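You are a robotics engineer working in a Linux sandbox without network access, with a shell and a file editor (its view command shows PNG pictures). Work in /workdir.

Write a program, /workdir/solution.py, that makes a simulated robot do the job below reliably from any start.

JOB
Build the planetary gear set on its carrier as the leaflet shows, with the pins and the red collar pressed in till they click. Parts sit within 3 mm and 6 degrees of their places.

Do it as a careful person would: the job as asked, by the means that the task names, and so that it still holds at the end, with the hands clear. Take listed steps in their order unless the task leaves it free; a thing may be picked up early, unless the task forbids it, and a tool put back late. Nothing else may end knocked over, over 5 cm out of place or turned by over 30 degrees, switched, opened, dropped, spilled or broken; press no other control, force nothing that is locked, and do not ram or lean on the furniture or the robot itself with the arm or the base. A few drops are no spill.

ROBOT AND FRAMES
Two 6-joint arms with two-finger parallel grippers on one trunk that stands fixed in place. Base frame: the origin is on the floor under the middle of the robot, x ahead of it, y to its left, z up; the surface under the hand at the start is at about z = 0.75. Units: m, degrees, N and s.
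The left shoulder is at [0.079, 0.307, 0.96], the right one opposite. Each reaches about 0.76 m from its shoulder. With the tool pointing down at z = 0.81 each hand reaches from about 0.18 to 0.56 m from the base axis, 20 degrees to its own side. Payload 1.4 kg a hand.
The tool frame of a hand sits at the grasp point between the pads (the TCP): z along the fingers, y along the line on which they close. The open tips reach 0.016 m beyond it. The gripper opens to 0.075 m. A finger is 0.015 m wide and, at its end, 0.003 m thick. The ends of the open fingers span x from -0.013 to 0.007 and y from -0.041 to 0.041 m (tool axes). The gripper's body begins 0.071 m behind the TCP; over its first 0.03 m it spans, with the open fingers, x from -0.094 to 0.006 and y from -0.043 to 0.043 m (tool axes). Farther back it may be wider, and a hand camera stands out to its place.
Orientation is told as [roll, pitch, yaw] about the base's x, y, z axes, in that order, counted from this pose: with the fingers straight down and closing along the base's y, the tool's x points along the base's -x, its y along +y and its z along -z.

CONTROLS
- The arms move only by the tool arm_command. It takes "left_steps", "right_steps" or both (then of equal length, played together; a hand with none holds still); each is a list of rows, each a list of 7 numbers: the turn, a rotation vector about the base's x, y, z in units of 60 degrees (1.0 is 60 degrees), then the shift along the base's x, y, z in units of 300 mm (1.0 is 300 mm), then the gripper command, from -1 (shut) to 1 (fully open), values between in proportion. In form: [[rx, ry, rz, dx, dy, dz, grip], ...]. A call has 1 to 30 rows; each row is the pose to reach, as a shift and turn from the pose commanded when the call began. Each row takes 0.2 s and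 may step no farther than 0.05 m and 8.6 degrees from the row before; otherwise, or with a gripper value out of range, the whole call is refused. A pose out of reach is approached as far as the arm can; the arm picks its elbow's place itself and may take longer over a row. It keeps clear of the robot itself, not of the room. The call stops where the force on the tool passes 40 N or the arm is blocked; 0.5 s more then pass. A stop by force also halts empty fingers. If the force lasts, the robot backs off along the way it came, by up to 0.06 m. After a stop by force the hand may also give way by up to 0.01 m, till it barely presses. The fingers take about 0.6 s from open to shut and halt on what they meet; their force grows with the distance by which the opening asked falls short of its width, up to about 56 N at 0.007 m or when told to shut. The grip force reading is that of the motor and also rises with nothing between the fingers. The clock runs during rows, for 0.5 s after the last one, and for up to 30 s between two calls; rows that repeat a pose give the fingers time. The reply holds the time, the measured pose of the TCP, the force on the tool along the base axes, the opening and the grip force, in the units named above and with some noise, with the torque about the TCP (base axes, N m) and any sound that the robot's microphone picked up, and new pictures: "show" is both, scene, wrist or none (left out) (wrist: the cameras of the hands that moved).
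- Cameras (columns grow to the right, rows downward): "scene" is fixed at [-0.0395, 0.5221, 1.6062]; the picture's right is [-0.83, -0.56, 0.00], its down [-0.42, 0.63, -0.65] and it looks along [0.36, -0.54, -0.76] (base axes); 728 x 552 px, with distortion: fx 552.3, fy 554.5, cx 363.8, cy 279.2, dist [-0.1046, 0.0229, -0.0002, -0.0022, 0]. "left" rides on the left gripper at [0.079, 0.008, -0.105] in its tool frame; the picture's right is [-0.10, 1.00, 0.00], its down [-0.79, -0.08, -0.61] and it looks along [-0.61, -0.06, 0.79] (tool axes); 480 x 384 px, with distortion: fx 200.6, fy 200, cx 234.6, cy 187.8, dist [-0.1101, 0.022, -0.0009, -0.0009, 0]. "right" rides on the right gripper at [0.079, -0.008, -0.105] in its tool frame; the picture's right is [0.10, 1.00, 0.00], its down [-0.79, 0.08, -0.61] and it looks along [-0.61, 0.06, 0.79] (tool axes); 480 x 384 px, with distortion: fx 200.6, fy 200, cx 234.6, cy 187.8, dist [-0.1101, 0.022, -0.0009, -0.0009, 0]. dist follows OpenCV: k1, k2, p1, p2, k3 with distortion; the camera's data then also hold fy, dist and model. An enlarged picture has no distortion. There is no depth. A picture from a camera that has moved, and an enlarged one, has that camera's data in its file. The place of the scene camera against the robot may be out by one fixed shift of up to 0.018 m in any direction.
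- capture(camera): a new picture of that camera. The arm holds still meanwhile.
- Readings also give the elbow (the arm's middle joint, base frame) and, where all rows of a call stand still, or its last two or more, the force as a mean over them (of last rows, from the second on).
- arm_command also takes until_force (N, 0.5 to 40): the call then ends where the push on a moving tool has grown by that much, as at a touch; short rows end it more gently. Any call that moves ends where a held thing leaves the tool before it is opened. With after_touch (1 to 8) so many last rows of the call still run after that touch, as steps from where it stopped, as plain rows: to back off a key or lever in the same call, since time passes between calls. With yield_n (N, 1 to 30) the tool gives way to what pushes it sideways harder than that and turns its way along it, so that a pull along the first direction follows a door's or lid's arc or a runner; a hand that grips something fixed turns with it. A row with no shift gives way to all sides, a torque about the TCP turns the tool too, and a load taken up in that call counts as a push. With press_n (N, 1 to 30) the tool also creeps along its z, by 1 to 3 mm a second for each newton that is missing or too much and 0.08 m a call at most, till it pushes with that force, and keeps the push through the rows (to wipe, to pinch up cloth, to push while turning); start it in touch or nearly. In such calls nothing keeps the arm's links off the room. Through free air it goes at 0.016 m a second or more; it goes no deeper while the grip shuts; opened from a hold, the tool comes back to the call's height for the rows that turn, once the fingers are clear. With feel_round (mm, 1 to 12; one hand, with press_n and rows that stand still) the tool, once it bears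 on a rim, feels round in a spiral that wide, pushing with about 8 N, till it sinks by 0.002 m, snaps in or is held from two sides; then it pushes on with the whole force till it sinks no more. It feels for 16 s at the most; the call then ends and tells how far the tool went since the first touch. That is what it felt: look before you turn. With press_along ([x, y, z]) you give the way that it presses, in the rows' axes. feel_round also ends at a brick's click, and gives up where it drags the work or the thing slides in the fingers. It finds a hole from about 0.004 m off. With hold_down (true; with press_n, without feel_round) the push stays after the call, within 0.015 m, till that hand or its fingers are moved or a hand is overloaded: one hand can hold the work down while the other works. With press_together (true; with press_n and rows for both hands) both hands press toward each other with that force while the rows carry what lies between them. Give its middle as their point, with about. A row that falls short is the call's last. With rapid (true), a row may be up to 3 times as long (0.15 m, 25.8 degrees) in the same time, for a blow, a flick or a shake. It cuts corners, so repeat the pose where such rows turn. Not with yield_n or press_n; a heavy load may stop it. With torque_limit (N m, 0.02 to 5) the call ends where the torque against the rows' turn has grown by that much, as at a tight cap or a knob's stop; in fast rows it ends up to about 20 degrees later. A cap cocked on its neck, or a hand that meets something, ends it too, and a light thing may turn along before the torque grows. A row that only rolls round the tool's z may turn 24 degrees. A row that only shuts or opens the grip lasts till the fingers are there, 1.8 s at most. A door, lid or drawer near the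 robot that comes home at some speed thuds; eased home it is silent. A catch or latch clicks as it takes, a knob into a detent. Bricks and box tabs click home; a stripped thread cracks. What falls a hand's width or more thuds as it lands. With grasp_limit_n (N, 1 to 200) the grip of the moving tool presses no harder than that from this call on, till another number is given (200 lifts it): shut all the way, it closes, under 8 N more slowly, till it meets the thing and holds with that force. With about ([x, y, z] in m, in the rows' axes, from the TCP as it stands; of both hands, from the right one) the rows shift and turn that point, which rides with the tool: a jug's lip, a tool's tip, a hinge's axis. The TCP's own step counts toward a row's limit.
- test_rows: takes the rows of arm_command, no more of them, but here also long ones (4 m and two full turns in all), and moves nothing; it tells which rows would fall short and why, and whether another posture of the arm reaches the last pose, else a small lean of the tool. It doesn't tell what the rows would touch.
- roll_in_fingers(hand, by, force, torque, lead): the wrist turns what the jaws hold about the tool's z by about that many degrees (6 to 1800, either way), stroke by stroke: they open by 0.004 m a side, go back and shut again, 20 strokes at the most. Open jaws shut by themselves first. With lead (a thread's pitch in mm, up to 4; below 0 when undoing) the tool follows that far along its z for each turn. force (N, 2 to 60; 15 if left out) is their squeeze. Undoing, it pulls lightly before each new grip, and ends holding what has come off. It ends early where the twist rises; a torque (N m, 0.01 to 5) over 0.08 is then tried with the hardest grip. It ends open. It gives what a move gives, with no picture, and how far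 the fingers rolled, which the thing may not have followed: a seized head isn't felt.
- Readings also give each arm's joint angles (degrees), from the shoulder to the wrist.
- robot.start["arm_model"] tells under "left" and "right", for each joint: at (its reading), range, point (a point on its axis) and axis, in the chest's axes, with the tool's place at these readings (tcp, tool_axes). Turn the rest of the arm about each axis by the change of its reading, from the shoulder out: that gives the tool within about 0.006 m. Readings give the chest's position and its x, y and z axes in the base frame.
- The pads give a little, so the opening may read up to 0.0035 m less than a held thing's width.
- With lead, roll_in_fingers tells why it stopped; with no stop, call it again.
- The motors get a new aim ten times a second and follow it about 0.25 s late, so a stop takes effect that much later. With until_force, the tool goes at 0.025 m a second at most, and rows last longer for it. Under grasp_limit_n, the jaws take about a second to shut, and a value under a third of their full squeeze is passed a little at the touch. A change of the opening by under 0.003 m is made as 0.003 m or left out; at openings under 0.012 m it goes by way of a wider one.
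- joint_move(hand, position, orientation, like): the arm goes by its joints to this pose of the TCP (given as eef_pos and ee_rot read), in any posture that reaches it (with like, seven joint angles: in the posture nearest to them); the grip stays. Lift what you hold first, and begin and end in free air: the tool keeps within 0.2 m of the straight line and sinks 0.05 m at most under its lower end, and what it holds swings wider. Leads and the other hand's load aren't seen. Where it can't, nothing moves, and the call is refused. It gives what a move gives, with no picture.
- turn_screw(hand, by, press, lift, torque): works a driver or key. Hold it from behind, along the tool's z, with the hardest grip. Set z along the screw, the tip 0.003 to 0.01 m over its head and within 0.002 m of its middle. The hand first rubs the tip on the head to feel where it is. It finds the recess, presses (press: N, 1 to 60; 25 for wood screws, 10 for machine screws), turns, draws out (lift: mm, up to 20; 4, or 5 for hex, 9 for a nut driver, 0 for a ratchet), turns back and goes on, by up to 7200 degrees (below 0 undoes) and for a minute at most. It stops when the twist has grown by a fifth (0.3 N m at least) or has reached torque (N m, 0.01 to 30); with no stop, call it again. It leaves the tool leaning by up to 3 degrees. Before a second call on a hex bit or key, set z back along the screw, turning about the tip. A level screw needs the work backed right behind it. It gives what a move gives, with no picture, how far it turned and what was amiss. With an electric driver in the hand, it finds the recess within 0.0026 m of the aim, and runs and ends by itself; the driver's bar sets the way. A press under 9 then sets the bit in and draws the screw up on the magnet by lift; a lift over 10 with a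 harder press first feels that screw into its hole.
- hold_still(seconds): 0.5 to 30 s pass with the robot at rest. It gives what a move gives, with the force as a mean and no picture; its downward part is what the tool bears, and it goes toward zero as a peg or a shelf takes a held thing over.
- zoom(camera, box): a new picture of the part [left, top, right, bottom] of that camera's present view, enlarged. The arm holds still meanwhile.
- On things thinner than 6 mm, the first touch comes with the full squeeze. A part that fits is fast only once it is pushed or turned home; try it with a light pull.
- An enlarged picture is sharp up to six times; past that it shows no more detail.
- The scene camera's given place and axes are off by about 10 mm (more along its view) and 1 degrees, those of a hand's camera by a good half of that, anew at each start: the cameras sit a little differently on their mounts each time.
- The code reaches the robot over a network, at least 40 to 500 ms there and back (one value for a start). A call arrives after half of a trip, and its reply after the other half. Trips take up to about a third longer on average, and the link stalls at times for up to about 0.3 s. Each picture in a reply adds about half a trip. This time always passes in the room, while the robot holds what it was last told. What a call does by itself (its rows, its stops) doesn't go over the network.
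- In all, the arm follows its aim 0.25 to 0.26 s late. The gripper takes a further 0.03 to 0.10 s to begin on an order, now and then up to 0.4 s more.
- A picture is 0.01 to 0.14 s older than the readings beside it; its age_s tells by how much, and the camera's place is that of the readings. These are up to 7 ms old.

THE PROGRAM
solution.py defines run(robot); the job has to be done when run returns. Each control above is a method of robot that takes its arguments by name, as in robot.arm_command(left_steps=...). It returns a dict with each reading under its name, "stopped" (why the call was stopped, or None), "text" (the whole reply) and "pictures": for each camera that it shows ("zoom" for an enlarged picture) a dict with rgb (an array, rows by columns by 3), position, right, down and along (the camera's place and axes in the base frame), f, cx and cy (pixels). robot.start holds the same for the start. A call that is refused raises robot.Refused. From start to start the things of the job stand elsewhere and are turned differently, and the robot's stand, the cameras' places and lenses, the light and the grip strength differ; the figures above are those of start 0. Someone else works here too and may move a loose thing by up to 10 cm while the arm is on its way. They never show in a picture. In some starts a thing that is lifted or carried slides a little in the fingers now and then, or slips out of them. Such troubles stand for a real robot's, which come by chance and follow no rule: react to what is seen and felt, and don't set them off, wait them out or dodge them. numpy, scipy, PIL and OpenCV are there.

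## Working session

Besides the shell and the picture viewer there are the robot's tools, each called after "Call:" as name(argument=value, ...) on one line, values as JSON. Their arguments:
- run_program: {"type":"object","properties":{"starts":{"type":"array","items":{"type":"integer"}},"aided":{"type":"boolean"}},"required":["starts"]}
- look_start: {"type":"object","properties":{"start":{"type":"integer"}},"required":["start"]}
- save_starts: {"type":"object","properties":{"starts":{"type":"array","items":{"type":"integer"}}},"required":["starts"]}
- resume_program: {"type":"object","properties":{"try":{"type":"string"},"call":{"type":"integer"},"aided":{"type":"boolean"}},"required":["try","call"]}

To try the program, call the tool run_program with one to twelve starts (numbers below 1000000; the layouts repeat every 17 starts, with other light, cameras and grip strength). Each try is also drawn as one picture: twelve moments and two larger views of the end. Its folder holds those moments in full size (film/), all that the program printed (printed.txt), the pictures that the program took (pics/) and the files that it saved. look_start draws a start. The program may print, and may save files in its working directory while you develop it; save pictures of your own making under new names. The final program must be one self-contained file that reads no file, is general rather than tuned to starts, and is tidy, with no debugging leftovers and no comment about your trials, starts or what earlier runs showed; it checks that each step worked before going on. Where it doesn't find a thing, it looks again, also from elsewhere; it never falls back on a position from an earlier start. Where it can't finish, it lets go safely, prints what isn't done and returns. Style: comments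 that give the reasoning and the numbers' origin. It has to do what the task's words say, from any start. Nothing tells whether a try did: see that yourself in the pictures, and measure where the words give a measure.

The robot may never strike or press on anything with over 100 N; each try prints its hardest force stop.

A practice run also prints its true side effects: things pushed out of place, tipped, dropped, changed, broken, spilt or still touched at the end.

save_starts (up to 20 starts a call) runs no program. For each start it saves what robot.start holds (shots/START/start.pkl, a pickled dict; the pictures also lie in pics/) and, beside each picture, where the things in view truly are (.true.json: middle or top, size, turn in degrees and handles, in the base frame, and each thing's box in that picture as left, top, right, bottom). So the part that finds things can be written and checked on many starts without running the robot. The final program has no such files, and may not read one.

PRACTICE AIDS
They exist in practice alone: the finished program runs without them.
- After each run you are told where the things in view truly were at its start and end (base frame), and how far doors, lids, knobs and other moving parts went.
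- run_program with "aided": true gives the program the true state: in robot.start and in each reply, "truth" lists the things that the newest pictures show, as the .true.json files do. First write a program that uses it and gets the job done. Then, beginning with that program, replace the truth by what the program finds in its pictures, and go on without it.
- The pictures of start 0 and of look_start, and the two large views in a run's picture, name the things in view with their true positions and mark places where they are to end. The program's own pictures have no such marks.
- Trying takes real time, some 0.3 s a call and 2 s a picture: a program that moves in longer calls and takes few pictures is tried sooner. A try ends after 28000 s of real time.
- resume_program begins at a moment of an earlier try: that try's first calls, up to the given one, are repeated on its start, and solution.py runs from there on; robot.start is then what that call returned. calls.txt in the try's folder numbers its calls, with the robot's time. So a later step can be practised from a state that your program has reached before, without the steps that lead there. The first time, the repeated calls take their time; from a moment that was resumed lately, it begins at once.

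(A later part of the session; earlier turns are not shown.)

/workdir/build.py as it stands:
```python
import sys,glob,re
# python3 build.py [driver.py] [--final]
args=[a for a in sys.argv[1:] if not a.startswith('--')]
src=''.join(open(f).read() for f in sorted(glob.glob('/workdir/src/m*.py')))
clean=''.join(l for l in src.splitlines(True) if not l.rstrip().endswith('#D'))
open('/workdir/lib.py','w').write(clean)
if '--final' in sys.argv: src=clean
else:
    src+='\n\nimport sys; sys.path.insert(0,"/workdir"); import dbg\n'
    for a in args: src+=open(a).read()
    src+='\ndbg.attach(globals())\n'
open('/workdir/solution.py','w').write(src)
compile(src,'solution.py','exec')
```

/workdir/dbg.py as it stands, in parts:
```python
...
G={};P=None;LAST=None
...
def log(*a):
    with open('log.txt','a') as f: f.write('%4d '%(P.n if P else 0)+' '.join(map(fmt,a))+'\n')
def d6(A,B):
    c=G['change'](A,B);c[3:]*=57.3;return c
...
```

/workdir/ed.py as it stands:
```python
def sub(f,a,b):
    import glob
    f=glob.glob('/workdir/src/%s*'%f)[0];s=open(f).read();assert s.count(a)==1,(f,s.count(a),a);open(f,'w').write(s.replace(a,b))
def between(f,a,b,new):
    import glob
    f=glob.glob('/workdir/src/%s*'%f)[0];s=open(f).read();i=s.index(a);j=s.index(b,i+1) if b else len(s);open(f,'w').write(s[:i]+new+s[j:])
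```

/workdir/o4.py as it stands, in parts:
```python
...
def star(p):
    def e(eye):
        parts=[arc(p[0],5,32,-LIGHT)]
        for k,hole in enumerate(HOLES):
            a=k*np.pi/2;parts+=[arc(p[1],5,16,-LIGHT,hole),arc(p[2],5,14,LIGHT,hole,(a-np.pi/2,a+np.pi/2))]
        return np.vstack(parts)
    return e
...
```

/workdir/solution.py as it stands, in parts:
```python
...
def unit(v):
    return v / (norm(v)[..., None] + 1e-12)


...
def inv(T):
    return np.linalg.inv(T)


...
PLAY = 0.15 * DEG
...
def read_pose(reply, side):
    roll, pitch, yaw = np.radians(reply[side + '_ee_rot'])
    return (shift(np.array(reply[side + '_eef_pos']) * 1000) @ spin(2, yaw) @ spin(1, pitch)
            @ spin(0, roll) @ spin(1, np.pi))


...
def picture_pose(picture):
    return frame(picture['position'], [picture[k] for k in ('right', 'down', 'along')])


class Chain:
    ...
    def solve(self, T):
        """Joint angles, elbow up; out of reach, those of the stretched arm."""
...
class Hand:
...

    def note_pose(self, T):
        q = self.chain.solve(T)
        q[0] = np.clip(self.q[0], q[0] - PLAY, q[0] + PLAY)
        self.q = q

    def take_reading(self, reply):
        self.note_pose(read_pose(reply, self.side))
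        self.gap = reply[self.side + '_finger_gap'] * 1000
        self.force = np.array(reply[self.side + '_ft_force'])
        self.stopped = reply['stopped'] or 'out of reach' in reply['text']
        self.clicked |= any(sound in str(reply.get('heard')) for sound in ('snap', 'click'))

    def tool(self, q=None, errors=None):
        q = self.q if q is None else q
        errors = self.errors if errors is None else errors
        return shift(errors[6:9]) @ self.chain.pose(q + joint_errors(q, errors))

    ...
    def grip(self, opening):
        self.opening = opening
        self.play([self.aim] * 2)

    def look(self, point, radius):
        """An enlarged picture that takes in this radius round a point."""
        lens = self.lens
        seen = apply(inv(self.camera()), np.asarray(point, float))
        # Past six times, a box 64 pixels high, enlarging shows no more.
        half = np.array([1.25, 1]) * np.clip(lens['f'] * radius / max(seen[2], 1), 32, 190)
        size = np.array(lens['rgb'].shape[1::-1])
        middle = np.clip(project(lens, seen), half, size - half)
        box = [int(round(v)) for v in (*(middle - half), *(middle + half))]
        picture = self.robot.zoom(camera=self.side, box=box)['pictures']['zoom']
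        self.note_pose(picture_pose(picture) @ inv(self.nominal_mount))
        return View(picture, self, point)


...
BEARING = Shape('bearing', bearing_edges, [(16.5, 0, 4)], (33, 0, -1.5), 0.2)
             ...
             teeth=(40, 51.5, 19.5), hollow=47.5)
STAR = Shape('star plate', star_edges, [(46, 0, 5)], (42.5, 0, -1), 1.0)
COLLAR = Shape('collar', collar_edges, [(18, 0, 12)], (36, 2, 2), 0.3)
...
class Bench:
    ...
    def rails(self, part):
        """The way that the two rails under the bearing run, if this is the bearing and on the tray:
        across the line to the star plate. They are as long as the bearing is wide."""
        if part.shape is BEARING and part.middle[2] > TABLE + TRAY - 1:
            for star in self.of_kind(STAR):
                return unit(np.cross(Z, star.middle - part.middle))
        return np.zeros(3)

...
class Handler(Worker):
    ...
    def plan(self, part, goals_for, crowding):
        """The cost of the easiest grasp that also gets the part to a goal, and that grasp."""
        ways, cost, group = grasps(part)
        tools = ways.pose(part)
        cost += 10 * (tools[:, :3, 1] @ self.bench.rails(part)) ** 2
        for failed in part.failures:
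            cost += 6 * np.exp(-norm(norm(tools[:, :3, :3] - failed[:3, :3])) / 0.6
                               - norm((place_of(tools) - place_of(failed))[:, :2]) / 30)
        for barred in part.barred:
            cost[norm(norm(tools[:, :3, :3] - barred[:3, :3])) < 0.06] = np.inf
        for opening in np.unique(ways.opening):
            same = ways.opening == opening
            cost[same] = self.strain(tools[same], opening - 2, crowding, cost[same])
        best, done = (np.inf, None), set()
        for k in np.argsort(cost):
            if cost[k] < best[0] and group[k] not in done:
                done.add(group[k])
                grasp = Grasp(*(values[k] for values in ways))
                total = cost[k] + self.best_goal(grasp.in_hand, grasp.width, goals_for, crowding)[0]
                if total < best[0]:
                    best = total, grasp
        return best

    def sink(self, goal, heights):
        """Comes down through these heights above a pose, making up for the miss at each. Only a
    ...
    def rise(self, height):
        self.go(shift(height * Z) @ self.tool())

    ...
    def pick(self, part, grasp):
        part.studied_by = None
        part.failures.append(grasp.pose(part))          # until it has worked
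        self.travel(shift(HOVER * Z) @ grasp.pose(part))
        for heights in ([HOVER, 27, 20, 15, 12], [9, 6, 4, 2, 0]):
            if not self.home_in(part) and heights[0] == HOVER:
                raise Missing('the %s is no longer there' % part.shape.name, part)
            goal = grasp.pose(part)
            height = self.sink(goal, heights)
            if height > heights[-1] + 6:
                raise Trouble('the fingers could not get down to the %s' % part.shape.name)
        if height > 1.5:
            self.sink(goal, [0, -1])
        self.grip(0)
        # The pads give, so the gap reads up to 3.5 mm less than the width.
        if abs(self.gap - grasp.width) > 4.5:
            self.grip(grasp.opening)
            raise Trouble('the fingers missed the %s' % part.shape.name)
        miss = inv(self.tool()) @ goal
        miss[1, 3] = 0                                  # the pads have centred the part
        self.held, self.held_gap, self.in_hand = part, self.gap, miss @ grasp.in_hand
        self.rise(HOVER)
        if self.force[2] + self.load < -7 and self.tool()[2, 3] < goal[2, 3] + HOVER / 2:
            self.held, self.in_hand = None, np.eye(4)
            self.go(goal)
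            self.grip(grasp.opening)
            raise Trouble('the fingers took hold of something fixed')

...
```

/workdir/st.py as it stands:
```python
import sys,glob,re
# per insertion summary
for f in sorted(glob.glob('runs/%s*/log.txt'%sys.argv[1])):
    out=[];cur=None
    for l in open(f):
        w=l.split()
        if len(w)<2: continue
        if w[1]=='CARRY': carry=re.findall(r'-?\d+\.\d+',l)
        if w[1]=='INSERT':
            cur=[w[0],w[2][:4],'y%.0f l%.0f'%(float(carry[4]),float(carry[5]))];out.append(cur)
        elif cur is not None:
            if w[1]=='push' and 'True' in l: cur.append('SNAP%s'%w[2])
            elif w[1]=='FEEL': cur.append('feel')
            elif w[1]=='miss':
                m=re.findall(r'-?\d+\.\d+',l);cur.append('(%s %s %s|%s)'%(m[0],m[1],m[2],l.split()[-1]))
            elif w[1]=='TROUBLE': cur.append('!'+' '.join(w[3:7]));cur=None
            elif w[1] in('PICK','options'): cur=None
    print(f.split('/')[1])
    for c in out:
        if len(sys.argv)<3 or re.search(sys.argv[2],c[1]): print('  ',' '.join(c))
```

```bash
cd /workdir && cat > p1.py <<'E'
from ed import *
sub('m2','''        self.note_pose(picture_pose(picture) @ inv(self.nominal_mount))
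''','''        dbg.creep(self, picture_pose(picture))  #D
''')
sub('m2','''    def note_pose(self, T):
        q = self.chain.solve(T)
        q[0] = np.clip(self.q[0], q[0] - PLAY, q[0] + PLAY)
        self.q = q

    def take_reading(self, reply):
        self.note_pose(read_pose(reply, self.side))
''','''    def take_reading(self, reply):
        q = self.chain.solve(read_pose(reply, self.side))
        q[0] = np.clip(self.q[0], q[0] - PLAY, q[0] + PLAY)
        self.q = q
''')
sub('m5','''        across the line to the star plate. They are as long as the bearing is wide."""''','''        along the line to the star plate. They are longer than the bearing is wide."""''')
sub('m5','return unit(np.cross(Z, star.middle - part.middle))','return unit(star.middle - part.middle)')
sub('m8','cost += 10 * (tools[:, :3, 1]','cost += 8 * (tools[:, :3, 1]')
sub('m4','(42.5, 0, -1)','(42.5, 0, 0.3)')
sub('m8','''        self.grip(0)
        dbg.log('gripped', self.gap, dbg.d6(goal, self.tool()))  #D
        # The pads give, so the gap reads up to 3.5 mm less than the width.
        if abs(self.gap - grasp.width) > 4.5:
''','''        self.grip(0)
        dbg.log('gripped', self.gap, dbg.d6(goal, self.tool()))  #D
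        # Too deep, the fingers shut on the rails under a thin part, or wedge between its arms.
        for extra in (1.5, 3) if part.shape in (BEARING, STAR) else ():
            if self.gap > grasp.width + 1:
                self.grip(grasp.opening)
                self.rise(16)
                self.sink(goal, extra + np.array([12, 9, 6, 4, 2, 0]))
                self.grip(0)
                dbg.log('regripped', self.gap, dbg.d6(goal, self.tool()))  #D
        # The pads give, so the gap reads up to 3.5 mm less than the width.
        if not -4.5 < self.gap - grasp.width < (2 if part.shape is BEARING else 4.5):
''')
E
python3 p1.py && cat >> dbg.py <<'E'
CR=[]
def creep(hand,pic):
    rd=G['read_pose'](P.last,hand.side) if hand.side+'_eef_pos' in P.last else None
    if rd is not None:
        with open('creep.txt','a') as f: f.write('%d %s %s\n'%(P.n,hand.side,' '.join('%.3f'%v for v in np.r_[rd[:3].ravel(),pic[:3].ravel()])))
E
grep -n note_pose src/*.py; python3 build.py && grep -c '' solution.py
```

```text
1932
```

Call:
run_program(starts=[20,7,32,28,9,22,12,0,19,3], aided=true)

```text
start 20: the program ran to its end; ended at 4490 s after 2371 calls; force stops 0; side effects: none; picture: runs/032_start20/film.png
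truly, at the start (base frame, m): needle thrust bearing middle [0.455, -0.038, 0.764], turned -90.0 degrees; centre gear middle [0.482, -0.24, 0.761], turned 109.0 degrees; planet pinion middle [0.482, -0.145, 0.76], turned -86.0 degrees; planet pinion middle [0.564, 0.153, 0.76], turned -134.0 degrees; planet pinion middle [0.592, 0.412, 0.76], turned 5.0 degrees; planet pinion middle [0.761, 0.317, 0.76], turned 169.0 degrees; ring gear middle [0.639, -0.211, 0.76], turned -6.0 degrees; star plate middle [0.455, 0.056, 0.764], turned -45.0 degrees; pinion pin middle [0.399, 0.218, 0.756], turned -161.0 degrees; pinion pin middle [0.588, 0.29, 0.756], turned 32.0 degrees; pinion pin middle [0.54, -0.123, 0.756], turned -137.0 degrees; pinion pin middle [0.471, 0.394, 0.756], turned 89.0 degrees; lock collar middle [0.507, -0.311, 0.756], turned 117.0 degrees; bore plug middle [0.46, 0.454, 0.76], turned -90.0 degrees; bore plug middle [0.46, 0.506, 0.76], turned -90.0 degrees; bore plug middle [0.46, 0.558, 0.76], turned -90.0 degrees
truly, at the end (base frame, m): needle thrust bearing middle [0.61, 0.02, 0.784], turned 29.0 degrees; centre gear middle [0.61, 0.02, 0.797], turned 133.0 degrees; planet pinion middle [0.609, -0.015, 0.792], turned -62.0 degrees; planet pinion middle [0.611, 0.054, 0.792], turned -150.0 degrees; planet pinion middle [0.575, 0.021, 0.792], turned -2.0 degrees; planet pinion middle [0.698, 0.041, 0.76], turned -97.0 degrees; ring gear middle [0.639, -0.211, 0.76], turned -6.0 degrees; star plate middle [0.432, 0.112, 0.761], turned -57.0 degrees; pinion pin middle [0.645, 0.019, 0.792], turned 54.0 degrees; pinion pin middle [0.611, 0.054, 0.792], turned 96.0 degrees; pinion pin middle [0.575, 0.021, 0.792], turned 143.0 degrees; pinion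 pin middle [0.609, -0.015, 0.792], turned 95.0 degrees; lock collar middle [0.507, -0.311, 0.756], turned 117.0 degrees; bore plug middle [0.46, 0.454, 0.76], turned -90.0 degrees; bore plug middle [0.46, 0.506, 0.76], turned -90.0 degrees; bore plug middle [0.46, 0.558, 0.76], turned -90.0 degrees
Stopped: the fingers could not get down to the pinion
Not in place: pinion (1), ring gear (1), star plate (1), collar (1)

start 7: the program ran to its end; ended at 2048 s after 1065 calls; force stops 0; side effects: none; picture: runs/032_start7/film.png
truly, at the start (base frame, m): needle thrust bearing middle [0.405, -0.138, 0.764], turned -90.0 degrees; centre gear middle [0.376, -0.296, 0.761], turned -125.0 degrees; planet pinion middle [0.515, 0.2, 0.76], turned 66.0 degrees; planet pinion middle [0.524, 0.303, 0.76], turned 59.0 degrees; planet pinion middle [0.629, 0.149, 0.76], turned -63.0 degrees; planet pinion middle [0.369, 0.25, 0.76], turned -108.0 degrees; ring gear middle [0.619, -0.387, 0.76], turned -176.0 degrees; star plate middle [0.405, -0.044, 0.764], turned -45.0 degrees; pinion pin middle [0.386, 0.152, 0.756], turned -123.0 degrees; pinion pin middle [0.64, -0.178, 0.756], turned 0.0 degrees; pinion pin middle [0.364, 0.084, 0.756], turned -171.0 degrees; pinion pin middle [0.44, -0.267, 0.756], turned 66.0 degrees; lock collar middle [0.565, -0.225, 0.756], turned 35.0 degrees; bore plug middle [0.41, 0.406, 0.76], turned -90.0 degrees; bore plug middle [0.41, 0.458, 0.76], turned -90.0 degrees; bore plug middle [0.41, 0.354, 0.76], turned -90.0 degrees
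truly, at the end (base frame, m): needle thrust bearing middle [0.56, -0.08, 0.784], turned -121.0 degrees; centre gear middle [0.56, -0.08, 0.797], turned -110.0 degrees; planet pinion middle [0.56, -0.045, 0.792], turned 30.0 degrees; planet pinion middle [0.525, -0.081, 0.792], turned 57.0 degrees; planet pinion middle [0.595, -0.08, 0.792], turned -61.0 degrees; planet pinion middle [0.561, -0.115, 0.792], turned -62.0 degrees; ring gear middle [0.56, -0.08, 0.792], turned -162.0 degrees; star plate middle [0.56, -0.081, 0.804], turned 1.0 degrees; pinion pin middle [0.559, -0.045, 0.792], turned 44.0 degrees; pinion pin middle [0.561, -0.115, 0.792], turned -80.0 degrees; pinion pin middle [0.525, -0.081, 0.792], turned -73.0 degrees; pinion pin middle [0.595, -0.08, 0.792], turned -178.0 degrees; lock collar middle [0.56, -0.08, 0.814], turned 51.0 degrees; bore plug middle [0.41, 0.406, 0.76], turned -90.0 degrees; bore plug middle [0.41, 0.458, 0.76], turned -90.0 degrees; bore plug middle [0.41, 0.354, 0.76], turned -90.0 degrees
The gear set is built.

start 32: the program ran to its end; ended at 1688 s after 962 calls; force stops 0; side effects: none; picture: runs/032_start32/film.png
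truly, at the start (base frame, m): needle thrust bearing middle [0.355, 0.012, 0.764], turned -90.0 degrees; centre gear middle [0.371, -0.179, 0.761], turned -34.0 degrees; planet pinion middle [0.571, 0.355, 0.76], turned -93.0 degrees; planet pinion middle [0.483, 0.351, 0.76], turned 6.0 degrees; planet pinion middle [0.532, 0.221, 0.76], turned -108.0 degrees; planet pinion middle [0.308, 0.406, 0.76], turned 0.0 degrees; ring gear middle [0.521, -0.163, 0.76], turned 88.0 degrees; star plate middle [0.355, 0.106, 0.764], turned -45.0 degrees; pinion pin middle [0.422, 0.372, 0.756], turned -52.0 degrees; pinion pin middle [0.338, 0.287, 0.756], turned 131.0 degrees; pinion pin middle [0.509, 0.286, 0.756], turned -79.0 degrees; pinion pin middle [0.439, -0.034, 0.756], turned -50.0 degrees; lock collar middle [0.425, -0.244, 0.756], turned -93.0 degrees; bore plug middle [0.36, 0.504, 0.76], turned -90.0 degrees; bore plug middle [0.36, 0.556, 0.76], turned -90.0 degrees; bore plug middle [0.36, 0.608, 0.76], turned -90.0 degrees
truly, at the end (base frame, m): needle thrust bearing middle [0.51, 0.07, 0.784], turned -43.0 degrees; centre gear middle [0.511, 0.07, 0.797], turned -49.0 degrees; planet pinion middle [0.51, 0.035, 0.792], turned 123.0 degrees; planet pinion middle [0.475, 0.07, 0.792], turned 2.0 degrees; planet pinion middle [0.511, 0.104, 0.792], turned -176.0 degrees; planet pinion middle [0.546, 0.07, 0.792], turned -27.0 degrees; ring gear middle [0.511, 0.07, 0.792], turned 64.0 degrees; star plate middle [0.511, 0.069, 0.804], turned -90.0 degrees; pinion pin middle [0.511, 0.105, 0.792], turned 86.0 degrees; pinion pin middle [0.51, 0.035, 0.792], turned 42.0 degrees; pinion pin middle [0.475, 0.07, 0.792], turned 59.0 degrees; pinion pin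 middle [0.546, 0.07, 0.792], turned -43.0 degrees; lock collar middle [0.51, 0.07, 0.814], turned -82.0 degrees; bore plug middle [0.36, 0.504, 0.76], turned -90.0 degrees; bore plug middle [0.36, 0.556, 0.76], turned -90.0 degrees; bore plug middle [0.36, 0.608, 0.76], turned -90.0 degrees
The gear set is built.

start 28: the program ran to its end; ended at 1479 s after 891 calls; force stops 0; side effects: none; picture: runs/032_start28/film.png
truly, at the start (base frame, m): needle thrust bearing middle [0.305, -0.088, 0.764], turned -90.0 degrees; centre gear middle [0.49, -0.207, 0.761], turned -8.0 degrees; planet pinion middle [0.386, 0.259, 0.76], turned 163.0 degrees; planet pinion middle [0.609, 0.287, 0.76], turned -110.0 degrees; planet pinion middle [0.35, 0.327, 0.76], turned 72.0 degrees; planet pinion middle [0.249, 0.169, 0.76], turned -99.0 degrees; ring gear middle [0.455, -0.33, 0.76], turned -43.0 degrees; star plate middle [0.305, 0.006, 0.764], turned -45.0 degrees; pinion pin middle [0.449, 0.089, 0.756], turned 58.0 degrees; pinion pin middle [0.535, 0.079, 0.756], turned 169.0 degrees; pinion pin middle [0.442, 0.158, 0.756], turned 116.0 degrees; pinion pin middle [0.554, -0.08, 0.756], turned -60.0 degrees; lock collar middle [0.309, -0.32, 0.756], turned 63.0 degrees; planet carrier middle [0.46, -0.03, 0.786], turned -90.0 degrees; bore plug middle [0.31, 0.404, 0.76], turned -90.0 degrees; bore plug middle [0.31, 0.456, 0.76], turned -90.0 degrees
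truly, at the end (base frame, m): needle thrust bearing middle [0.46, -0.03, 0.784], turned -58.0 degrees; centre gear middle [0.46, -0.03, 0.797], turned 112.0 degrees; planet pinion middle [0.425, -0.03, 0.792], turned 179.0 degrees; planet pinion middle [0.46, 0.005, 0.792], turned 152.0 degrees; planet pinion middle [0.495, -0.03, 0.792], turned 59.0 degrees; planet pinion middle [0.46, -0.065, 0.792], turned -122.0 degrees; ring gear middle [0.46, -0.03, 0.792], turned -18.0 degrees; star plate middle [0.46, -0.03, 0.804], turned -90.0 degrees; pinion pin middle [0.495, -0.03, 0.792], turned 177.0 degrees; pinion pin middle [0.425, -0.03, 0.792], turned 81.0 degrees; pinion pin middle [0.46, 0.005, 0.792], turned 36.0 degrees; pinion pin middle [0.46, -0.065, 0.792], turned -168.0 degrees; lock collar middle [0.46, -0.03, 0.814], turned 147.0 degrees; bore plug middle [0.31, 0.404, 0.76], turned -90.0 degrees; bore plug middle [0.31, 0.456, 0.76], turned -90.0 degrees; bore plug middle [0.31, 0.508, 0.76], turned -90.0 degrees
The gear set is built.

start 9: the program ran to its end; ended at 3135 s after 1520 calls; force stops 0; side effects: none; picture: runs/032_start9/film.png
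truly, at the start (base frame, m): needle thrust bearing middle [0.394, -0.147, 0.764], turned -95.0 degrees; centre gear middle [0.444, -0.313, 0.761], turned 164.0 degrees; planet pinion middle [0.51, 0.016, 0.76], turned 98.0 degrees; planet pinion middle [0.364, 0.073, 0.76], turned -1.0 degrees; planet pinion middle [0.362, 0.276, 0.76], turned 34.0 degrees; planet pinion middle [0.571, 0.059, 0.76], turned 35.0 degrees; ring gear middle [0.574, -0.348, 0.76], turned -93.0 degrees; star plate middle [0.405, -0.044, 0.764], turned -45.0 degrees; pinion pin middle [0.742, 0.137, 0.756], turned -46.0 degrees; pinion pin middle [0.591, 0.19, 0.756], turned 164.0 degrees; pinion pin middle [0.357, 0.168, 0.756], turned 119.0 degrees; pinion pin middle [0.395, -0.219, 0.756], turned 86.0 degrees; lock collar middle [0.595, -0.208, 0.756], turned -170.0 degrees; bore plug middle [0.41, 0.406, 0.76], turned -90.0 degrees; bore plug middle [0.41, 0.458, 0.76], turned -90.0 degrees; bore plug middle [0.41, 0.354, 0.76], turned -90.0 degrees
truly, at the end (base frame, m): needle thrust bearing middle [0.561, -0.08, 0.784], turned -138.0 degrees; centre gear middle [0.56, -0.08, 0.797], turned -154.0 degrees; planet pinion middle [0.526, -0.08, 0.792], turned 55.0 degrees; planet pinion middle [0.56, -0.115, 0.792], turned 85.0 degrees; planet pinion middle [0.56, -0.045, 0.792], turned 25.0 degrees; planet pinion middle [0.596, -0.08, 0.792], turned -6.0 degrees; ring gear middle [0.588, -0.21, 0.763], turned -90.0 degrees; star plate middle [0.405, -0.044, 0.764], turned -45.0 degrees; pinion pin middle [0.56, -0.045, 0.792], turned -31.0 degrees; pinion pin middle [0.56, -0.115, 0.792], turned 45.0 degrees; pinion pin middle [0.596, -0.08, 0.792], turned 53.0 degrees;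 pinion pin middle [0.526, -0.08, 0.792], turned 58.0 degrees; lock collar middle [0.595, -0.208, 0.756], turned -170.0 degrees; bore plug middle [0.41, 0.406, 0.76], turned -90.0 degrees; bore plug middle [0.41, 0.458, 0.76], turned -90.0 degrees; bore plug middle [0.41, 0.354, 0.76], turned -90.0 degrees
Stopped: a ring gear cannot be found
Not in place: ring gear (1), star plate (1), collar (1)

start 22: the program ran to its end; ended at 1640 s after 971 calls; force stops 0; side effects: none; picture: runs/032_start22/film.png
truly, at the start (base frame, m): needle thrust bearing middle [0.415, 0.005, 0.764], turned -87.0 degrees; centre gear middle [0.411, -0.209, 0.761], turned -42.0 degrees; planet pinion middle [0.572, 0.335, 0.76], turned -104.0 degrees; planet pinion middle [0.561, 0.23, 0.76], turned -80.0 degrees; planet pinion middle [0.502, 0.288, 0.76], turned 112.0 degrees; planet pinion middle [0.38, 0.264, 0.76], turned 17.0 degrees; ring gear middle [0.555, -0.201, 0.76], turned -145.0 degrees; star plate middle [0.405, 0.106, 0.764], turned -45.0 degrees; pinion pin middle [0.767, 0.296, 0.756], turned 158.0 degrees; pinion pin middle [0.556, 0.461, 0.756], turned -51.0 degrees; pinion pin middle [0.471, 0.367, 0.756], turned 133.0 degrees; pinion pin middle [0.354, 0.351, 0.756], turned -177.0 degrees; lock collar middle [0.485, -0.068, 0.756], turned 123.0 degrees; bore plug middle [0.41, 0.504, 0.76], turned -90.0 degrees; bore plug middle [0.41, 0.556, 0.76], turned -90.0 degrees; bore plug middle [0.41, 0.608, 0.76], turned -90.0 degrees
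truly, at the end (base frame, m): needle thrust bearing middle [0.56, 0.07, 0.784], turned -43.0 degrees; centre gear middle [0.56, 0.07, 0.797], turned -23.0 degrees; planet pinion middle [0.561, 0.105, 0.792], turned 150.0 degrees; planet pinion middle [0.595, 0.07, 0.792], turned -62.0 degrees; planet pinion middle [0.525, 0.07, 0.792], turned 121.0 degrees; planet pinion middle [0.56, 0.035, 0.792], turned -92.0 degrees; ring gear middle [0.56, 0.069, 0.792], turned 180.0 degrees; star plate middle [0.56, 0.07, 0.804], turned -90.0 degrees; pinion pin middle [0.56, 0.035, 0.792], turned 119.0 degrees; pinion pin middle [0.526, 0.07, 0.792], turned 101.0 degrees; pinion pin middle [0.596, 0.07, 0.792], turned 5.0 degrees; pinion pin middle [0.56, 0.105, 0.792], turned 104.0 degrees; lock collar middle [0.56, 0.07, 0.814], turned 144.0 degrees; bore plug middle [0.41, 0.504, 0.76], turned -90.0 degrees; bore plug middle [0.41, 0.556, 0.76], turned -90.0 degrees; bore plug middle [0.41, 0.608, 0.76], turned -90.0 degrees
The gear set is built.

start 12: the program ran to its end; ended at 1775 s after 1050 calls; force stops 1, the hardest at 40 N; side effects: none; picture: runs/032_start12/film.png
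truly, at the start (base frame, m): needle thrust bearing middle [0.355, -0.038, 0.764], turned -90.0 degrees; centre gear middle [0.322, -0.188, 0.761], turned 62.0 degrees; planet pinion middle [0.296, 0.208, 0.76], turned 137.0 degrees; planet pinion middle [0.506, 0.221, 0.76], turned 164.0 degrees; planet pinion middle [0.733, 0.185, 0.76], turned -52.0 degrees; planet pinion middle [0.304, 0.386, 0.76], turned 177.0 degrees; ring gear middle [0.441, -0.217, 0.76], turned -93.0 degrees; star plate middle [0.355, 0.056, 0.764], turned -45.0 degrees; pinion pin middle [0.441, 0.32, 0.756], turned -48.0 degrees; pinion pin middle [0.4, 0.39, 0.756], turned 57.0 degrees; pinion pin middle [0.314, 0.15, 0.756], turned 111.0 degrees; pinion pin middle [0.319, 0.339, 0.756], turned -155.0 degrees; lock collar middle [0.554, -0.122, 0.756], turned -135.0 degrees; planet carrier middle [0.51, 0.02, 0.786], turned -90.0 degrees; bore plug middle [0.36, 0.454, 0.76], turned -90.0 degrees; bore plug middle [0.36, 0.506, 0.76], turned -90.0 degrees
truly, at the end (base frame, m): needle thrust bearing middle [0.51, 0.02, 0.784], turned -45.0 degrees; centre gear middle [0.511, 0.02, 0.797], turned 85.0 degrees; planet pinion middle [0.51, -0.015, 0.792], turned 92.0 degrees; planet pinion middle [0.475, 0.021, 0.792], turned -176.0 degrees; planet pinion middle [0.545, 0.02, 0.792], turned -26.0 degrees; planet pinion middle [0.511, 0.055, 0.792], turned 126.0 degrees; ring gear middle [0.51, 0.02, 0.792], turned -80.0 degrees; star plate middle [0.511, 0.02, 0.804], turned -90.0 degrees; pinion pin middle [0.475, 0.021, 0.792], turned 99.0 degrees; pinion pin middle [0.545, 0.02, 0.792], turned 131.0 degrees; pinion pin middle [0.511, 0.055, 0.792], turned 111.0 degrees; pinion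 pin middle [0.51, -0.015, 0.792], turned 56.0 degrees; lock collar middle [0.51, 0.02, 0.814], turned -114.0 degrees; bore plug middle [0.36, 0.454, 0.76], turned -90.0 degrees; bore plug middle [0.36, 0.506, 0.76], turned -90.0 degrees; bore plug middle [0.36, 0.558, 0.76], turned -90.0 degrees
The gear set is built.

start 0: the program ran to its end; ended at 2362 s after 1150 calls; force stops 0; side effects: none; picture: runs/032_start0/film.png
truly, at the start (base frame, m): needle thrust bearing middle [0.265, -0.146, 0.764], turned -87.0 degrees; centre gear middle [0.274, -0.222, 0.761], turned -169.0 degrees; planet pinion middle [0.48, -0.207, 0.76], turned 22.0 degrees; planet pinion middle [0.237, 0.288, 0.76], turned -148.0 degrees; planet pinion middle [0.362, 0.046, 0.76], turned -115.0 degrees; planet pinion middle [0.427, 0.078, 0.76], turned 78.0 degrees; ring gear middle [0.374, -0.367, 0.76], turned -45.0 degrees; star plate middle [0.255, -0.044, 0.764], turned -45.0 degrees; pinion pin middle [0.483, 0.216, 0.756], turned -58.0 degrees; pinion pin middle [0.543, 0.215, 0.756], turned -12.0 degrees; pinion pin middle [0.467, 0.307, 0.756], turned 168.0 degrees; pinion pin middle [0.191, -0.232, 0.756], turned -40.0 degrees; lock collar middle [0.204, -0.386, 0.756], turned 17.0 degrees; retaining bar middle [0.335, 0.435, 0.764], turned -90.0 degrees; bore plug middle [0.26, 0.406, 0.76], turned -90.0 degrees; bore plug middle [0.26, 0.458, 0.76], turned -90.0 degrees
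truly, at the end (base frame, m): needle thrust bearing middle [0.41, -0.08, 0.784], turned -44.0 degrees; centre gear middle [0.41, -0.08, 0.797], turned -115.0 degrees; planet pinion middle [0.375, -0.08, 0.792], turned 2.0 degrees; planet pinion middle [0.445, -0.08, 0.792], turned 124.0 degrees; planet pinion middle [0.41, -0.115, 0.792], turned -88.0 degrees; planet pinion middle [0.41, -0.045, 0.792], turned 66.0 degrees; ring gear middle [0.41, -0.08, 0.792], turned -8.0 degrees; star plate middle [0.411, -0.081, 0.804], turned 0.0 degrees; pinion pin middle [0.41, -0.045, 0.792], turned -146.0 degrees; pinion pin middle [0.445, -0.08, 0.792], turned -55.0 degrees; pinion pin middle [0.375, -0.08, 0.792], turned 55.0 degrees; pinion pin middle [0.41, -0.115, 0.792], turned 136.0 degrees; lock collar middle [0.41, -0.08, 0.814], turned 67.0 degrees; bore plug middle [0.26, 0.406, 0.76], turned -90.0 degrees; retaining bar middle [0.335, 0.435, 0.764], turned -90.0 degrees; bore plug middle [0.26, 0.458, 0.76], turned -90.0 degrees
The gear set is built.

start 19: the program ran to its end; ended at 1962 s after 1004 calls; force stops 0; side effects: none; picture: runs/032_start19/film.png
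truly, at the start (base frame, m): needle thrust bearing middle [0.305, -0.138, 0.764], turned -90.0 degrees; centre gear middle [0.273, -0.297, 0.761], turned 166.0 degrees; planet pinion middle [0.261, 0.188, 0.76], turned -136.0 degrees; planet pinion middle [0.442, 0.167, 0.76], turned -75.0 degrees; planet pinion middle [0.526, 0.183, 0.76], turned -105.0 degrees; planet pinion middle [0.514, 0.064, 0.76], turned -178.0 degrees; ring gear middle [0.443, -0.306, 0.76], turned -23.0 degrees; star plate middle [0.305, -0.044, 0.764], turned -45.0 degrees; pinion pin middle [0.403, 0.028, 0.756], turned -136.0 degrees; pinion pin middle [0.394, -0.137, 0.756], turned 13.0 degrees; pinion pin middle [0.396, 0.077, 0.756], turned -47.0 degrees; pinion pin middle [0.466, 0.062, 0.756], turned 90.0 degrees; lock collar middle [0.298, -0.401, 0.756], turned -169.0 degrees; bore plug middle [0.31, 0.354, 0.76], turned -90.0 degrees; bore plug middle [0.31, 0.406, 0.76], turned -90.0 degrees; bore plug middle [0.31, 0.458, 0.76], turned -90.0 degrees
truly, at the end (base frame, m): needle thrust bearing middle [0.459, -0.08, 0.784], turned -86.0 degrees; centre gear middle [0.46, -0.08, 0.797], turned -157.0 degrees; planet pinion middle [0.495, -0.08, 0.792], turned -150.0 degrees; planet pinion middle [0.46, -0.045, 0.792], turned -149.0 degrees; planet pinion middle [0.425, -0.08, 0.792], turned -92.0 degrees; planet pinion middle [0.46, -0.114, 0.792], turned -122.0 degrees; ring gear middle [0.46, -0.08, 0.792], turned 0.0 degrees; star plate middle [0.459, -0.08, 0.804], turned 1.0 degrees; pinion pin middle [0.459, -0.045, 0.792], turned 113.0 degrees; pinion pin middle [0.46, -0.114, 0.792], turned 67.0 degrees; pinion pin middle [0.425, -0.08, 0.792], turned -100.0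 degrees; pinion pin middle [0.495, -0.079, 0.792], turned 116.0 degrees; lock collar middle [0.46, -0.08, 0.814], turned -85.0 degrees; bore plug middle [0.31, 0.406, 0.76], turned -90.0 degrees; bore plug middle [0.31, 0.458, 0.76], turned -90.0 degrees; bore plug middle [0.31, 0.354, 0.76], turned -90.0 degrees
The gear set is built.

start 3: the program ran to its end; ended at 3966 s after 2571 calls; force stops 0; side effects: none; picture: runs/032_start3/film.png
truly, at the start (base frame, m): needle thrust bearing middle [0.455, -0.038, 0.764], turned -90.0 degrees; centre gear middle [0.482, -0.24, 0.761], turned 109.0 degrees; planet pinion middle [0.482, -0.145, 0.76], turned -86.0 degrees; planet pinion middle [0.564, 0.153, 0.76], turned -134.0 degrees; planet pinion middle [0.592, 0.412, 0.76], turned 5.0 degrees; planet pinion middle [0.761, 0.317, 0.76], turned 169.0 degrees; ring gear middle [0.639, -0.211, 0.76], turned -6.0 degrees; star plate middle [0.455, 0.056, 0.764], turned -45.0 degrees; pinion pin middle [0.399, 0.218, 0.756], turned -161.0 degrees; pinion pin middle [0.588, 0.29, 0.756], turned 32.0 degrees; pinion pin middle [0.54, -0.123, 0.756], turned -137.0 degrees; pinion pin middle [0.471, 0.394, 0.756], turned 89.0 degrees; lock collar middle [0.507, -0.311, 0.756], turned 117.0 degrees; planet carrier middle [0.61, 0.02, 0.786], turned -90.0 degrees; bore plug middle [0.46, 0.454, 0.76], turned -90.0 degrees
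truly, at the end (base frame, m): needle thrust bearing middle [0.449, -0.041, 0.764], turned -94.0 degrees; centre gear middle [0.482, -0.24, 0.761], turned 109.0 degrees; planet pinion middle [0.482, -0.145, 0.76], turned -86.0 degrees; planet pinion middle [0.636, 0.145, 0.76], turned -140.0 degrees; planet pinion middle [0.592, 0.412, 0.76], turned 5.0 degrees; planet pinion middle [0.761, 0.317, 0.76], turned 169.0 degrees; ring gear middle [0.639, -0.211, 0.76], turned -6.0 degrees; star plate middle [0.455, 0.056, 0.764], turned -45.0 degrees; pinion pin middle [0.399, 0.218, 0.756], turned -161.0 degrees; pinion pin middle [0.578, -0.091, 0.768], turned 55.0 degrees; pinion pin middle [0.471, 0.394, 0.756], turned 89.0 degrees; lock collar middle [0.507, -0.311, 0.756], turned 117.0 degrees; bore plug middle [0.46, 0.454, 0.76], turned -90.0 degrees; bore plug middle [0.46, 0.506, 0.76], turned -90.0 degrees; bore plug middle [0.46, 0.558, 0.76], turned -90.0 degrees; retaining bar middle [0.535, 0.535, 0.764], turned -90.0 degrees
Stopped: the pin does not go in
Not in place: pin (3), bearing (1), centre gear (1), pinion (4), ring gear (1), star plate (1), collar (1)
```

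```bash
cd /workdir; for r in 3 20 9; do echo == $r; grep -E 'TROUBLE|FOUND|found|STOPPED|barred|CRASH' runs/032_start$r/log.txt | cut -c1-170 | head -50; done; cat lg
```

```text
== 3
  96 found [1, 1, 1, 1, 4, 1, 4] [616.1 12.3 782.0]
 112 TROUBLE the fingers could not get down to the pin
 309 STOPPED  4 (right hand): the arm was blocked
 337 STOPPED  4 (right hand): the arm was blocked
 360 STOPPED  4 (right hand): the arm was blocked
 383 STOPPED  4 (right hand): the arm was blocked
 406 STOPPED  4 (right hand): the arm was blocked
 409 TROUBLE the pin does not go in
 466 STOPPED  4 (right hand): the arm was blocked
 489 STOPPED  4 (right hand): the arm was blocked
 512 STOPPED  4 (right hand): the arm was blocked
 535 STOPPED  4 (right hand): the arm was blocked
 558 STOPPED  4 (right hand): the arm was blocked
 561 TROUBLE the pin does not go in
 618 STOPPED  4 (right hand): the arm was blocked
 641 STOPPED  4 (right hand): the arm was blocked
 667 STOPPED  4 (right hand): the arm was blocked
 690 STOPPED  4 (right hand): the arm was blocked
 713 STOPPED  4 (right hand): the arm was blocked
 716 TROUBLE the pin does not go in
 773 STOPPED  4 (right hand): the arm was blocked
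 799 STOPPED  4 (right hand): the arm was blocked
 822 STOPPED  4 (right hand): the arm was blocked
 845 STOPPED  4 (right hand): the arm was blocked
 868 STOPPED  4 (right hand): the arm was blocked
 871 TROUBLE the pin does not go in
 933 STOPPED  4 (right hand): the arm was blocked
 957 STOPPED  4 (right hand): the arm was blocked
 980 STOPPED  4 (right hand): the arm was blocked
1003 STOPPED  4 (right hand): the arm was blocked
1027 STOPPED  4 (right hand): the arm was blocked
1030 TROUBLE the pin does not go in
1057 TROUBLE the fingers could not get down to the pin
1123 STOPPED  4 (right hand): the arm was blocked
1146 STOPPED  4 (right hand): the arm was blocked
1171 TROUBLE the pin cannot be put down as it is held
1196 TROUBLE the fingers could not get down to the pin
1238 STOPPED  4 (right hand): the arm was blocked
1262 STOPPED  4 (right hand): the arm was blocked
1285 STOPPED  4 (right hand): the arm was blocked
1309 STOPPED  4 (right hand): the arm was blocked
1333 STOPPED  4 (right hand): the arm was blocked
1336 TROUBLE the pin does not go in
1395 STOPPED  4 (right hand): the arm was blocked
1418 STOPPED  4 (right hand): the arm was blocked
1441 STOPPED  4 (right hand): the arm was blocked
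1465 STOPPED  4 (right hand): the arm was blocked
1488 STOPPED  4 (right hand): the arm was blocked
1491 TROUBLE the pin does not go in
1550 STOPPED  4 (right hand): the arm was blocked
== 20
  95 found [1, 1, 1, 1, 4, 1, 4] [616.2 11.9 782.0]
 111 TROUBLE the fingers could not get down to the pin
 340 STOPPED  4 (left hand): the arm was blocked
 479 STOPPED  4 (left hand): the arm was blocked
 482 TROUBLE the pin cannot be put down as it is held
 519 TROUBLE the fingers missed the pin
 522 TROUBLE the pin is not where it was
 527 FOUND pin [658.9 131.5 755.1] pinion pin [654.0 140.0 756.0] yaw 64.0 tilt 90
 534 TROUBLE the pin is no longer there
 547 FOUND pin [659.8 130.6 755.3] pinion pin [654.0 140.0 756.0] yaw 64.0 tilt 90
 553 TROUBLE the pin is no longer there
 625 FOUND pin [475.4 391.0 755.0] pinion pin [471.0 394.0 756.0] yaw 89.0 tilt 90
 686 TROUBLE something is in the way of the pin
 820 TROUBLE the pin is not where it was
 899 FOUND pin [500.7 -385.1 756.3] lock collar [507.0 -311.0 756.0] yaw 117.0 tilt 0
 902 TROUBLE the pin is not where it was
 979 FOUND pin [474.0 308.9 754.1] bore plug [460.0 454.0 760.0] yaw -90.0 tilt 0
 981 TROUBLE the pin is not where it was
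1060 FOUND pin [657.4 133.4 755.6] pinion pin [654.0 140.0 756.0] yaw 64.0 tilt 90
1066 TROUBLE the pin is no longer there
1080 FOUND pin [632.4 -51.9 755.8] pinion pin [610.0 -15.0 792.0] yaw 96.0 tilt 1
1083 TROUBLE the pin is not where it was
1169 FOUND pin [658.6 131.0 755.1] pinion pin [654.0 140.0 756.0] yaw 64.0 tilt 90
1312 TROUBLE the pin is not where it was
1315 FOUND pin [615.7 214.0 755.4] pinion pin [611.0 221.0 756.0] yaw 70.0 tilt 90
1357 TROUBLE the pin is no longer there
1360 FOUND pin [581.6 215.3 754.9] pinion pin [574.0 223.0 756.0] yaw 83.0 tilt 90
1469 STOPPED  4 (left hand): the arm was blocked
1472 TROUBLE the pin cannot be put down as it is held
1528 STOPPED  4 (left hand): the arm was blocked
1705 TROUBLE the pinion is not where it was
1708 FOUND pinion [633.5 160.1 760.6] planet pinion [628.0 171.0 760.0] yaw -127.0 tilt 0
1769 STOPPED  3 (left hand): it sank and bears again, or is held from two sides
2076 STOPPED  3 (left hand): it sank and bears again, or is held from two sides
2122 STOPPED  3 (left hand): the held thing left the tool
2122 TROUBLE the pinion slipped out of the fingers
2125 FOUND pinion [701.6 32.9 760.4] planet pinion [698.0 41.0 760.0] yaw -97.0 tilt 180
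2139 TROUBLE the fingers could not get down to the pinion
2155 TROUBLE the fingers could not get down to the pinion
2170 TROUBLE the fingers could not get down to the pinion
2185 TROUBLE the fingers could not get down to the pinion
2200 TROUBLE the fingers could not get down to the pinion
2215 TROUBLE the fingers could not get down to the pinion
2230 TROUBLE the fingers could not get down to the pinion
2245 TROUBLE the fingers could not get down to the pinion
2260 TROUBLE the fingers could not get down to the pinion
2275 TROUBLE the fingers could not get down to the pinion
2290 TROUBLE the fingers could not get down to the pinion
2306 TROUBLE the fingers could not get down to the pinion
2318 TROUBLE the fingers could not get down to the pinion
== 9
 100 found [1, 1, 1, 1, 4, 1, 4] [556.7 -82.2 782.0]
 348 TROUBLE the pin is not where it was
 361 FOUND pin [738.8 135.3 755.9] pinion pin [742.0 137.0 756.0] yaw -46.0 tilt 90
 363 TROUBLE the pin is not where it was
 447 FOUND pin [739.4 135.5 755.8] pinion pin [742.0 137.0 756.0] yaw -46.0 tilt 90
 649 STOPPED  3 (right hand): it sank and bears again, or is held from two sides
 744 STOPPED  3 (right hand): it sank and bears again, or is held from two sides
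 964 STOPPED  3 (left hand): it sank and bears again, or is held from two sides
 997 STOPPED  10 (right hand): the held thing left the tool
 997 TROUBLE the ring gear slipped out of the fingers
1077 TROUBLE a ring gear cannot be found
1138 TROUBLE a ring gear cannot be found
1200 TROUBLE a ring gear cannot be found
1266 TROUBLE a ring gear cannot be found
1328 TROUBLE a ring gear cannot be found
1389 TROUBLE a ring gear cannot be found
1452 TROUBLE a ring gear cannot be found
1518 TROUBLE a ring gear cannot be found
#!/bin/bash
# lg run [from] [to] [grep -v pattern]
awk -v a=${2:-0} -v b=${3:-99999} '{n=$1+0; if (n==0) n=last; last=n; if (n>=a && n<=b) print}' runs/$1*/log.txt | grep -v -E "${4:-^$}" | cut -c1-170
```

```bash
cd /workdir && for r in 7 32 28 22 12 0 19; do echo == $r; grep -E 'TROUBLE|FOUND|STOPPED|barred|CRASH|regripped' runs/032_start$r/log.txt | cut -c1-170 | head -50; done; python3 st.py 032 | tail -30
```

```text
== 7
 109 TROUBLE the fingers could not get down to the pin
 914 STOPPED  3 (left hand): it sank and bears again, or is held from two sides
 916 STOPPED  3 (left hand): it sank and bears again, or is held from two sides
 918 STOPPED  3 (left hand): it sank and bears again, or is held from two sides
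== 32
 106 TROUBLE the pin is not where it was
 109 FOUND pin [602.3 252.4 755.4] pinion pin [592.0 251.0 756.0] yaw 40.0 tilt 90
 533 STOPPED  3 (left hand): it sank and bears again, or is held from two sides
 695 TROUBLE the fingers could not get down to the pinion
 930 STOPPED  4 (right hand): the arm was blocked
 955 STOPPED  4 (right hand): the arm was blocked
== 28
 350 TROUBLE the pin is no longer there
 354 FOUND pin [527.4 -138.7 755.3] pinion pin [539.0 -139.0 756.0] yaw -177.0 tilt 90
== 22
 610 STOPPED  3 (right hand): it sank and bears again, or is held from two sides
 727 TROUBLE the pinion is not where it was
 730 FOUND pinion [491.7 225.7 760.5] planet pinion [493.0 224.0 760.0] yaw -83.0 tilt 0
 965 STOPPED  4 (left hand): the arm was blocked
== 12
 302 TROUBLE the pin is not where it was
 305 FOUND pin [437.8 330.2 754.9] pinion pin [431.0 326.0 756.0] yaw -63.0 tilt 90
 722 STOPPED  3 (left hand): it sank and bears again, or is held from two sides
 794 TROUBLE the left hand met something on its way
 796 STOPPED  12 (left hand): the force on the tool passed its limit at 40 N (the readings are from after the stop)
 796 TROUBLE the left hand met something on its way
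 853 STOPPED  3 (left hand): it sank and bears again, or is held from two sides
 898 STOPPED  3 (left hand): it sank and bears again, or is held from two sides
 994 STOPPED  3 (left hand): it sank and bears again, or is held from two sides
== 0
 633 STOPPED  9 (right hand): the held thing left the tool
 633 TROUBLE the centre gear slipped out of the fingers
 639 FOUND centre gear [253.7 -232.0 761.2] centre gear [261.0 -233.0 761.0] yaw 165.0 tilt 0
 659 STOPPED  6 (right hand): the held thing left the tool
 659 TROUBLE the centre gear slipped out of the fingers
 662 FOUND centre gear [248.2 -231.1 761.4] centre gear [258.0 -232.0 761.0] yaw 165.0 tilt 0
 783 STOPPED  7 (left hand): the held thing left the tool
 783 TROUBLE the pinion slipped out of the fingers
 786 FOUND pinion [415.1 84.2 760.3] planet pinion [426.0 80.0 760.0] yaw 83.0 tilt 0
1008 STOPPED  3 (right hand): it sank and bears again, or is held from two sides
== 19
 124 TROUBLE the fingers missed the pin
 209 TROUBLE the pin is not where it was
 212 FOUND pin [452.0 122.6 755.6] pinion pin [443.0 121.0 756.0] yaw -179.0 tilt 90
 232 STOPPED  30 (left hand): the held thing left the tool
 232 TROUBLE the pin slipped out of the fingers
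 235 FOUND pin [396.0 105.1 754.3] pinion pin [390.0 104.0 756.0] yaw -102.0 tilt 90
 607 STOPPED  3 (left hand): it sank and bears again, or is held from two sides
 810 STOPPED  3 (right hand): it sank and bears again, or is held from two sides
   510 pin y-7 l30 SNAP12 (-0.3 -0.1 0.5|3)
   553 bear y53 l25 (-0.2 0.2 3.7|1)
   603 cent y34 l20 (0.8 0.5 16.6|1)
   652 pini y-2 l40 (-0.5 -0.4 0.5|1)
   704 pini y-62 l35 (1.3 -1.3 26.5|1) feel (0.4 -0.4 0.8|0)
   756 pini y87 l40 (2.1 0.5 28.8|1) feel (3.2 1.8 29.1|5)
   777 pini y87 l40 (1.3 1.0 28.5|1) feel (2.6 2.2 29.2|6)
   798 pini y87 l40 (1.8 2.7 28.6|1) feel (3.1 3.7 29.1|5)
   820 pini y87 l40 (0.2 -2.2 1.0|1)
   875 pini y-3 l50 (3.4 -3.7 28.7|2) feel (6.6 -3.8 29.4|8)
   897 pini y-4 l50 (2.6 -1.2 26.7|1) feel (2.2 -0.8 18.2|1) feel (1.6 0.0 12.8|1) feel (0.9 0.6 0.4|1)
   952 ring y30 l30 (1.0 0.4 8.1|0)
   995 star y46 l25 (-0.2 -0.9 4.8|1) feel (0.6 -0.1 -0.5|1)
   1040 coll y23 l25 SNAP16 (-0.0 -0.5 -0.3|1)
032_start9
   159 pin y22 l30 SNAP12 (-1.1 -0.5 1.0|3)
   240 pin y7 l30 SNAP12 (-0.4 -0.1 0.6|1)
   321 pin y7 l30 SNAP12 (0.0 0.3 1.1|4)
   539 pin y-8 l30 (2.0 0.5 9.1|2)
   562 pin y-8 l28 SNAP12 (-0.2 -0.0 1.0|2)
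   607 bear y-38 l25 (2.2 0.1 26.2|0) feel (2.2 0.1 26.0|1)
   631 bear y37 l25 (0.2 0.2 24.7|1) feel (-0.2 -0.2 1.6|0)
   676 cent y33 l20 (0.1 0.3 -0.5|0)
   729 pini y-3 l25 (1.1 0.1 28.2|1) feel (-1.9 -0.0 1.5|1)
   775 pini y86 l25 (0.1 -0.0 0.6|1)
   829 pini y-3 l35 (-0.6 0.2 0.8|1)
   882 pini y-64 l40 (2.3 -2.5 29.1|1) feel (3.5 -4.4 30.0|8)
   903 pini y-64 l40 (4.4 -3.7 29.2|2) feel (5.5 -5.0 29.8|7)
   925 pini y-65 l41 (4.8 -4.7 28.8|2) feel (5.9 -6.7 29.8|6)
   947 pini y-65 l41 (0.5 0.3 26.9|1) feel (-1.0 0.6 1.4|2)
```

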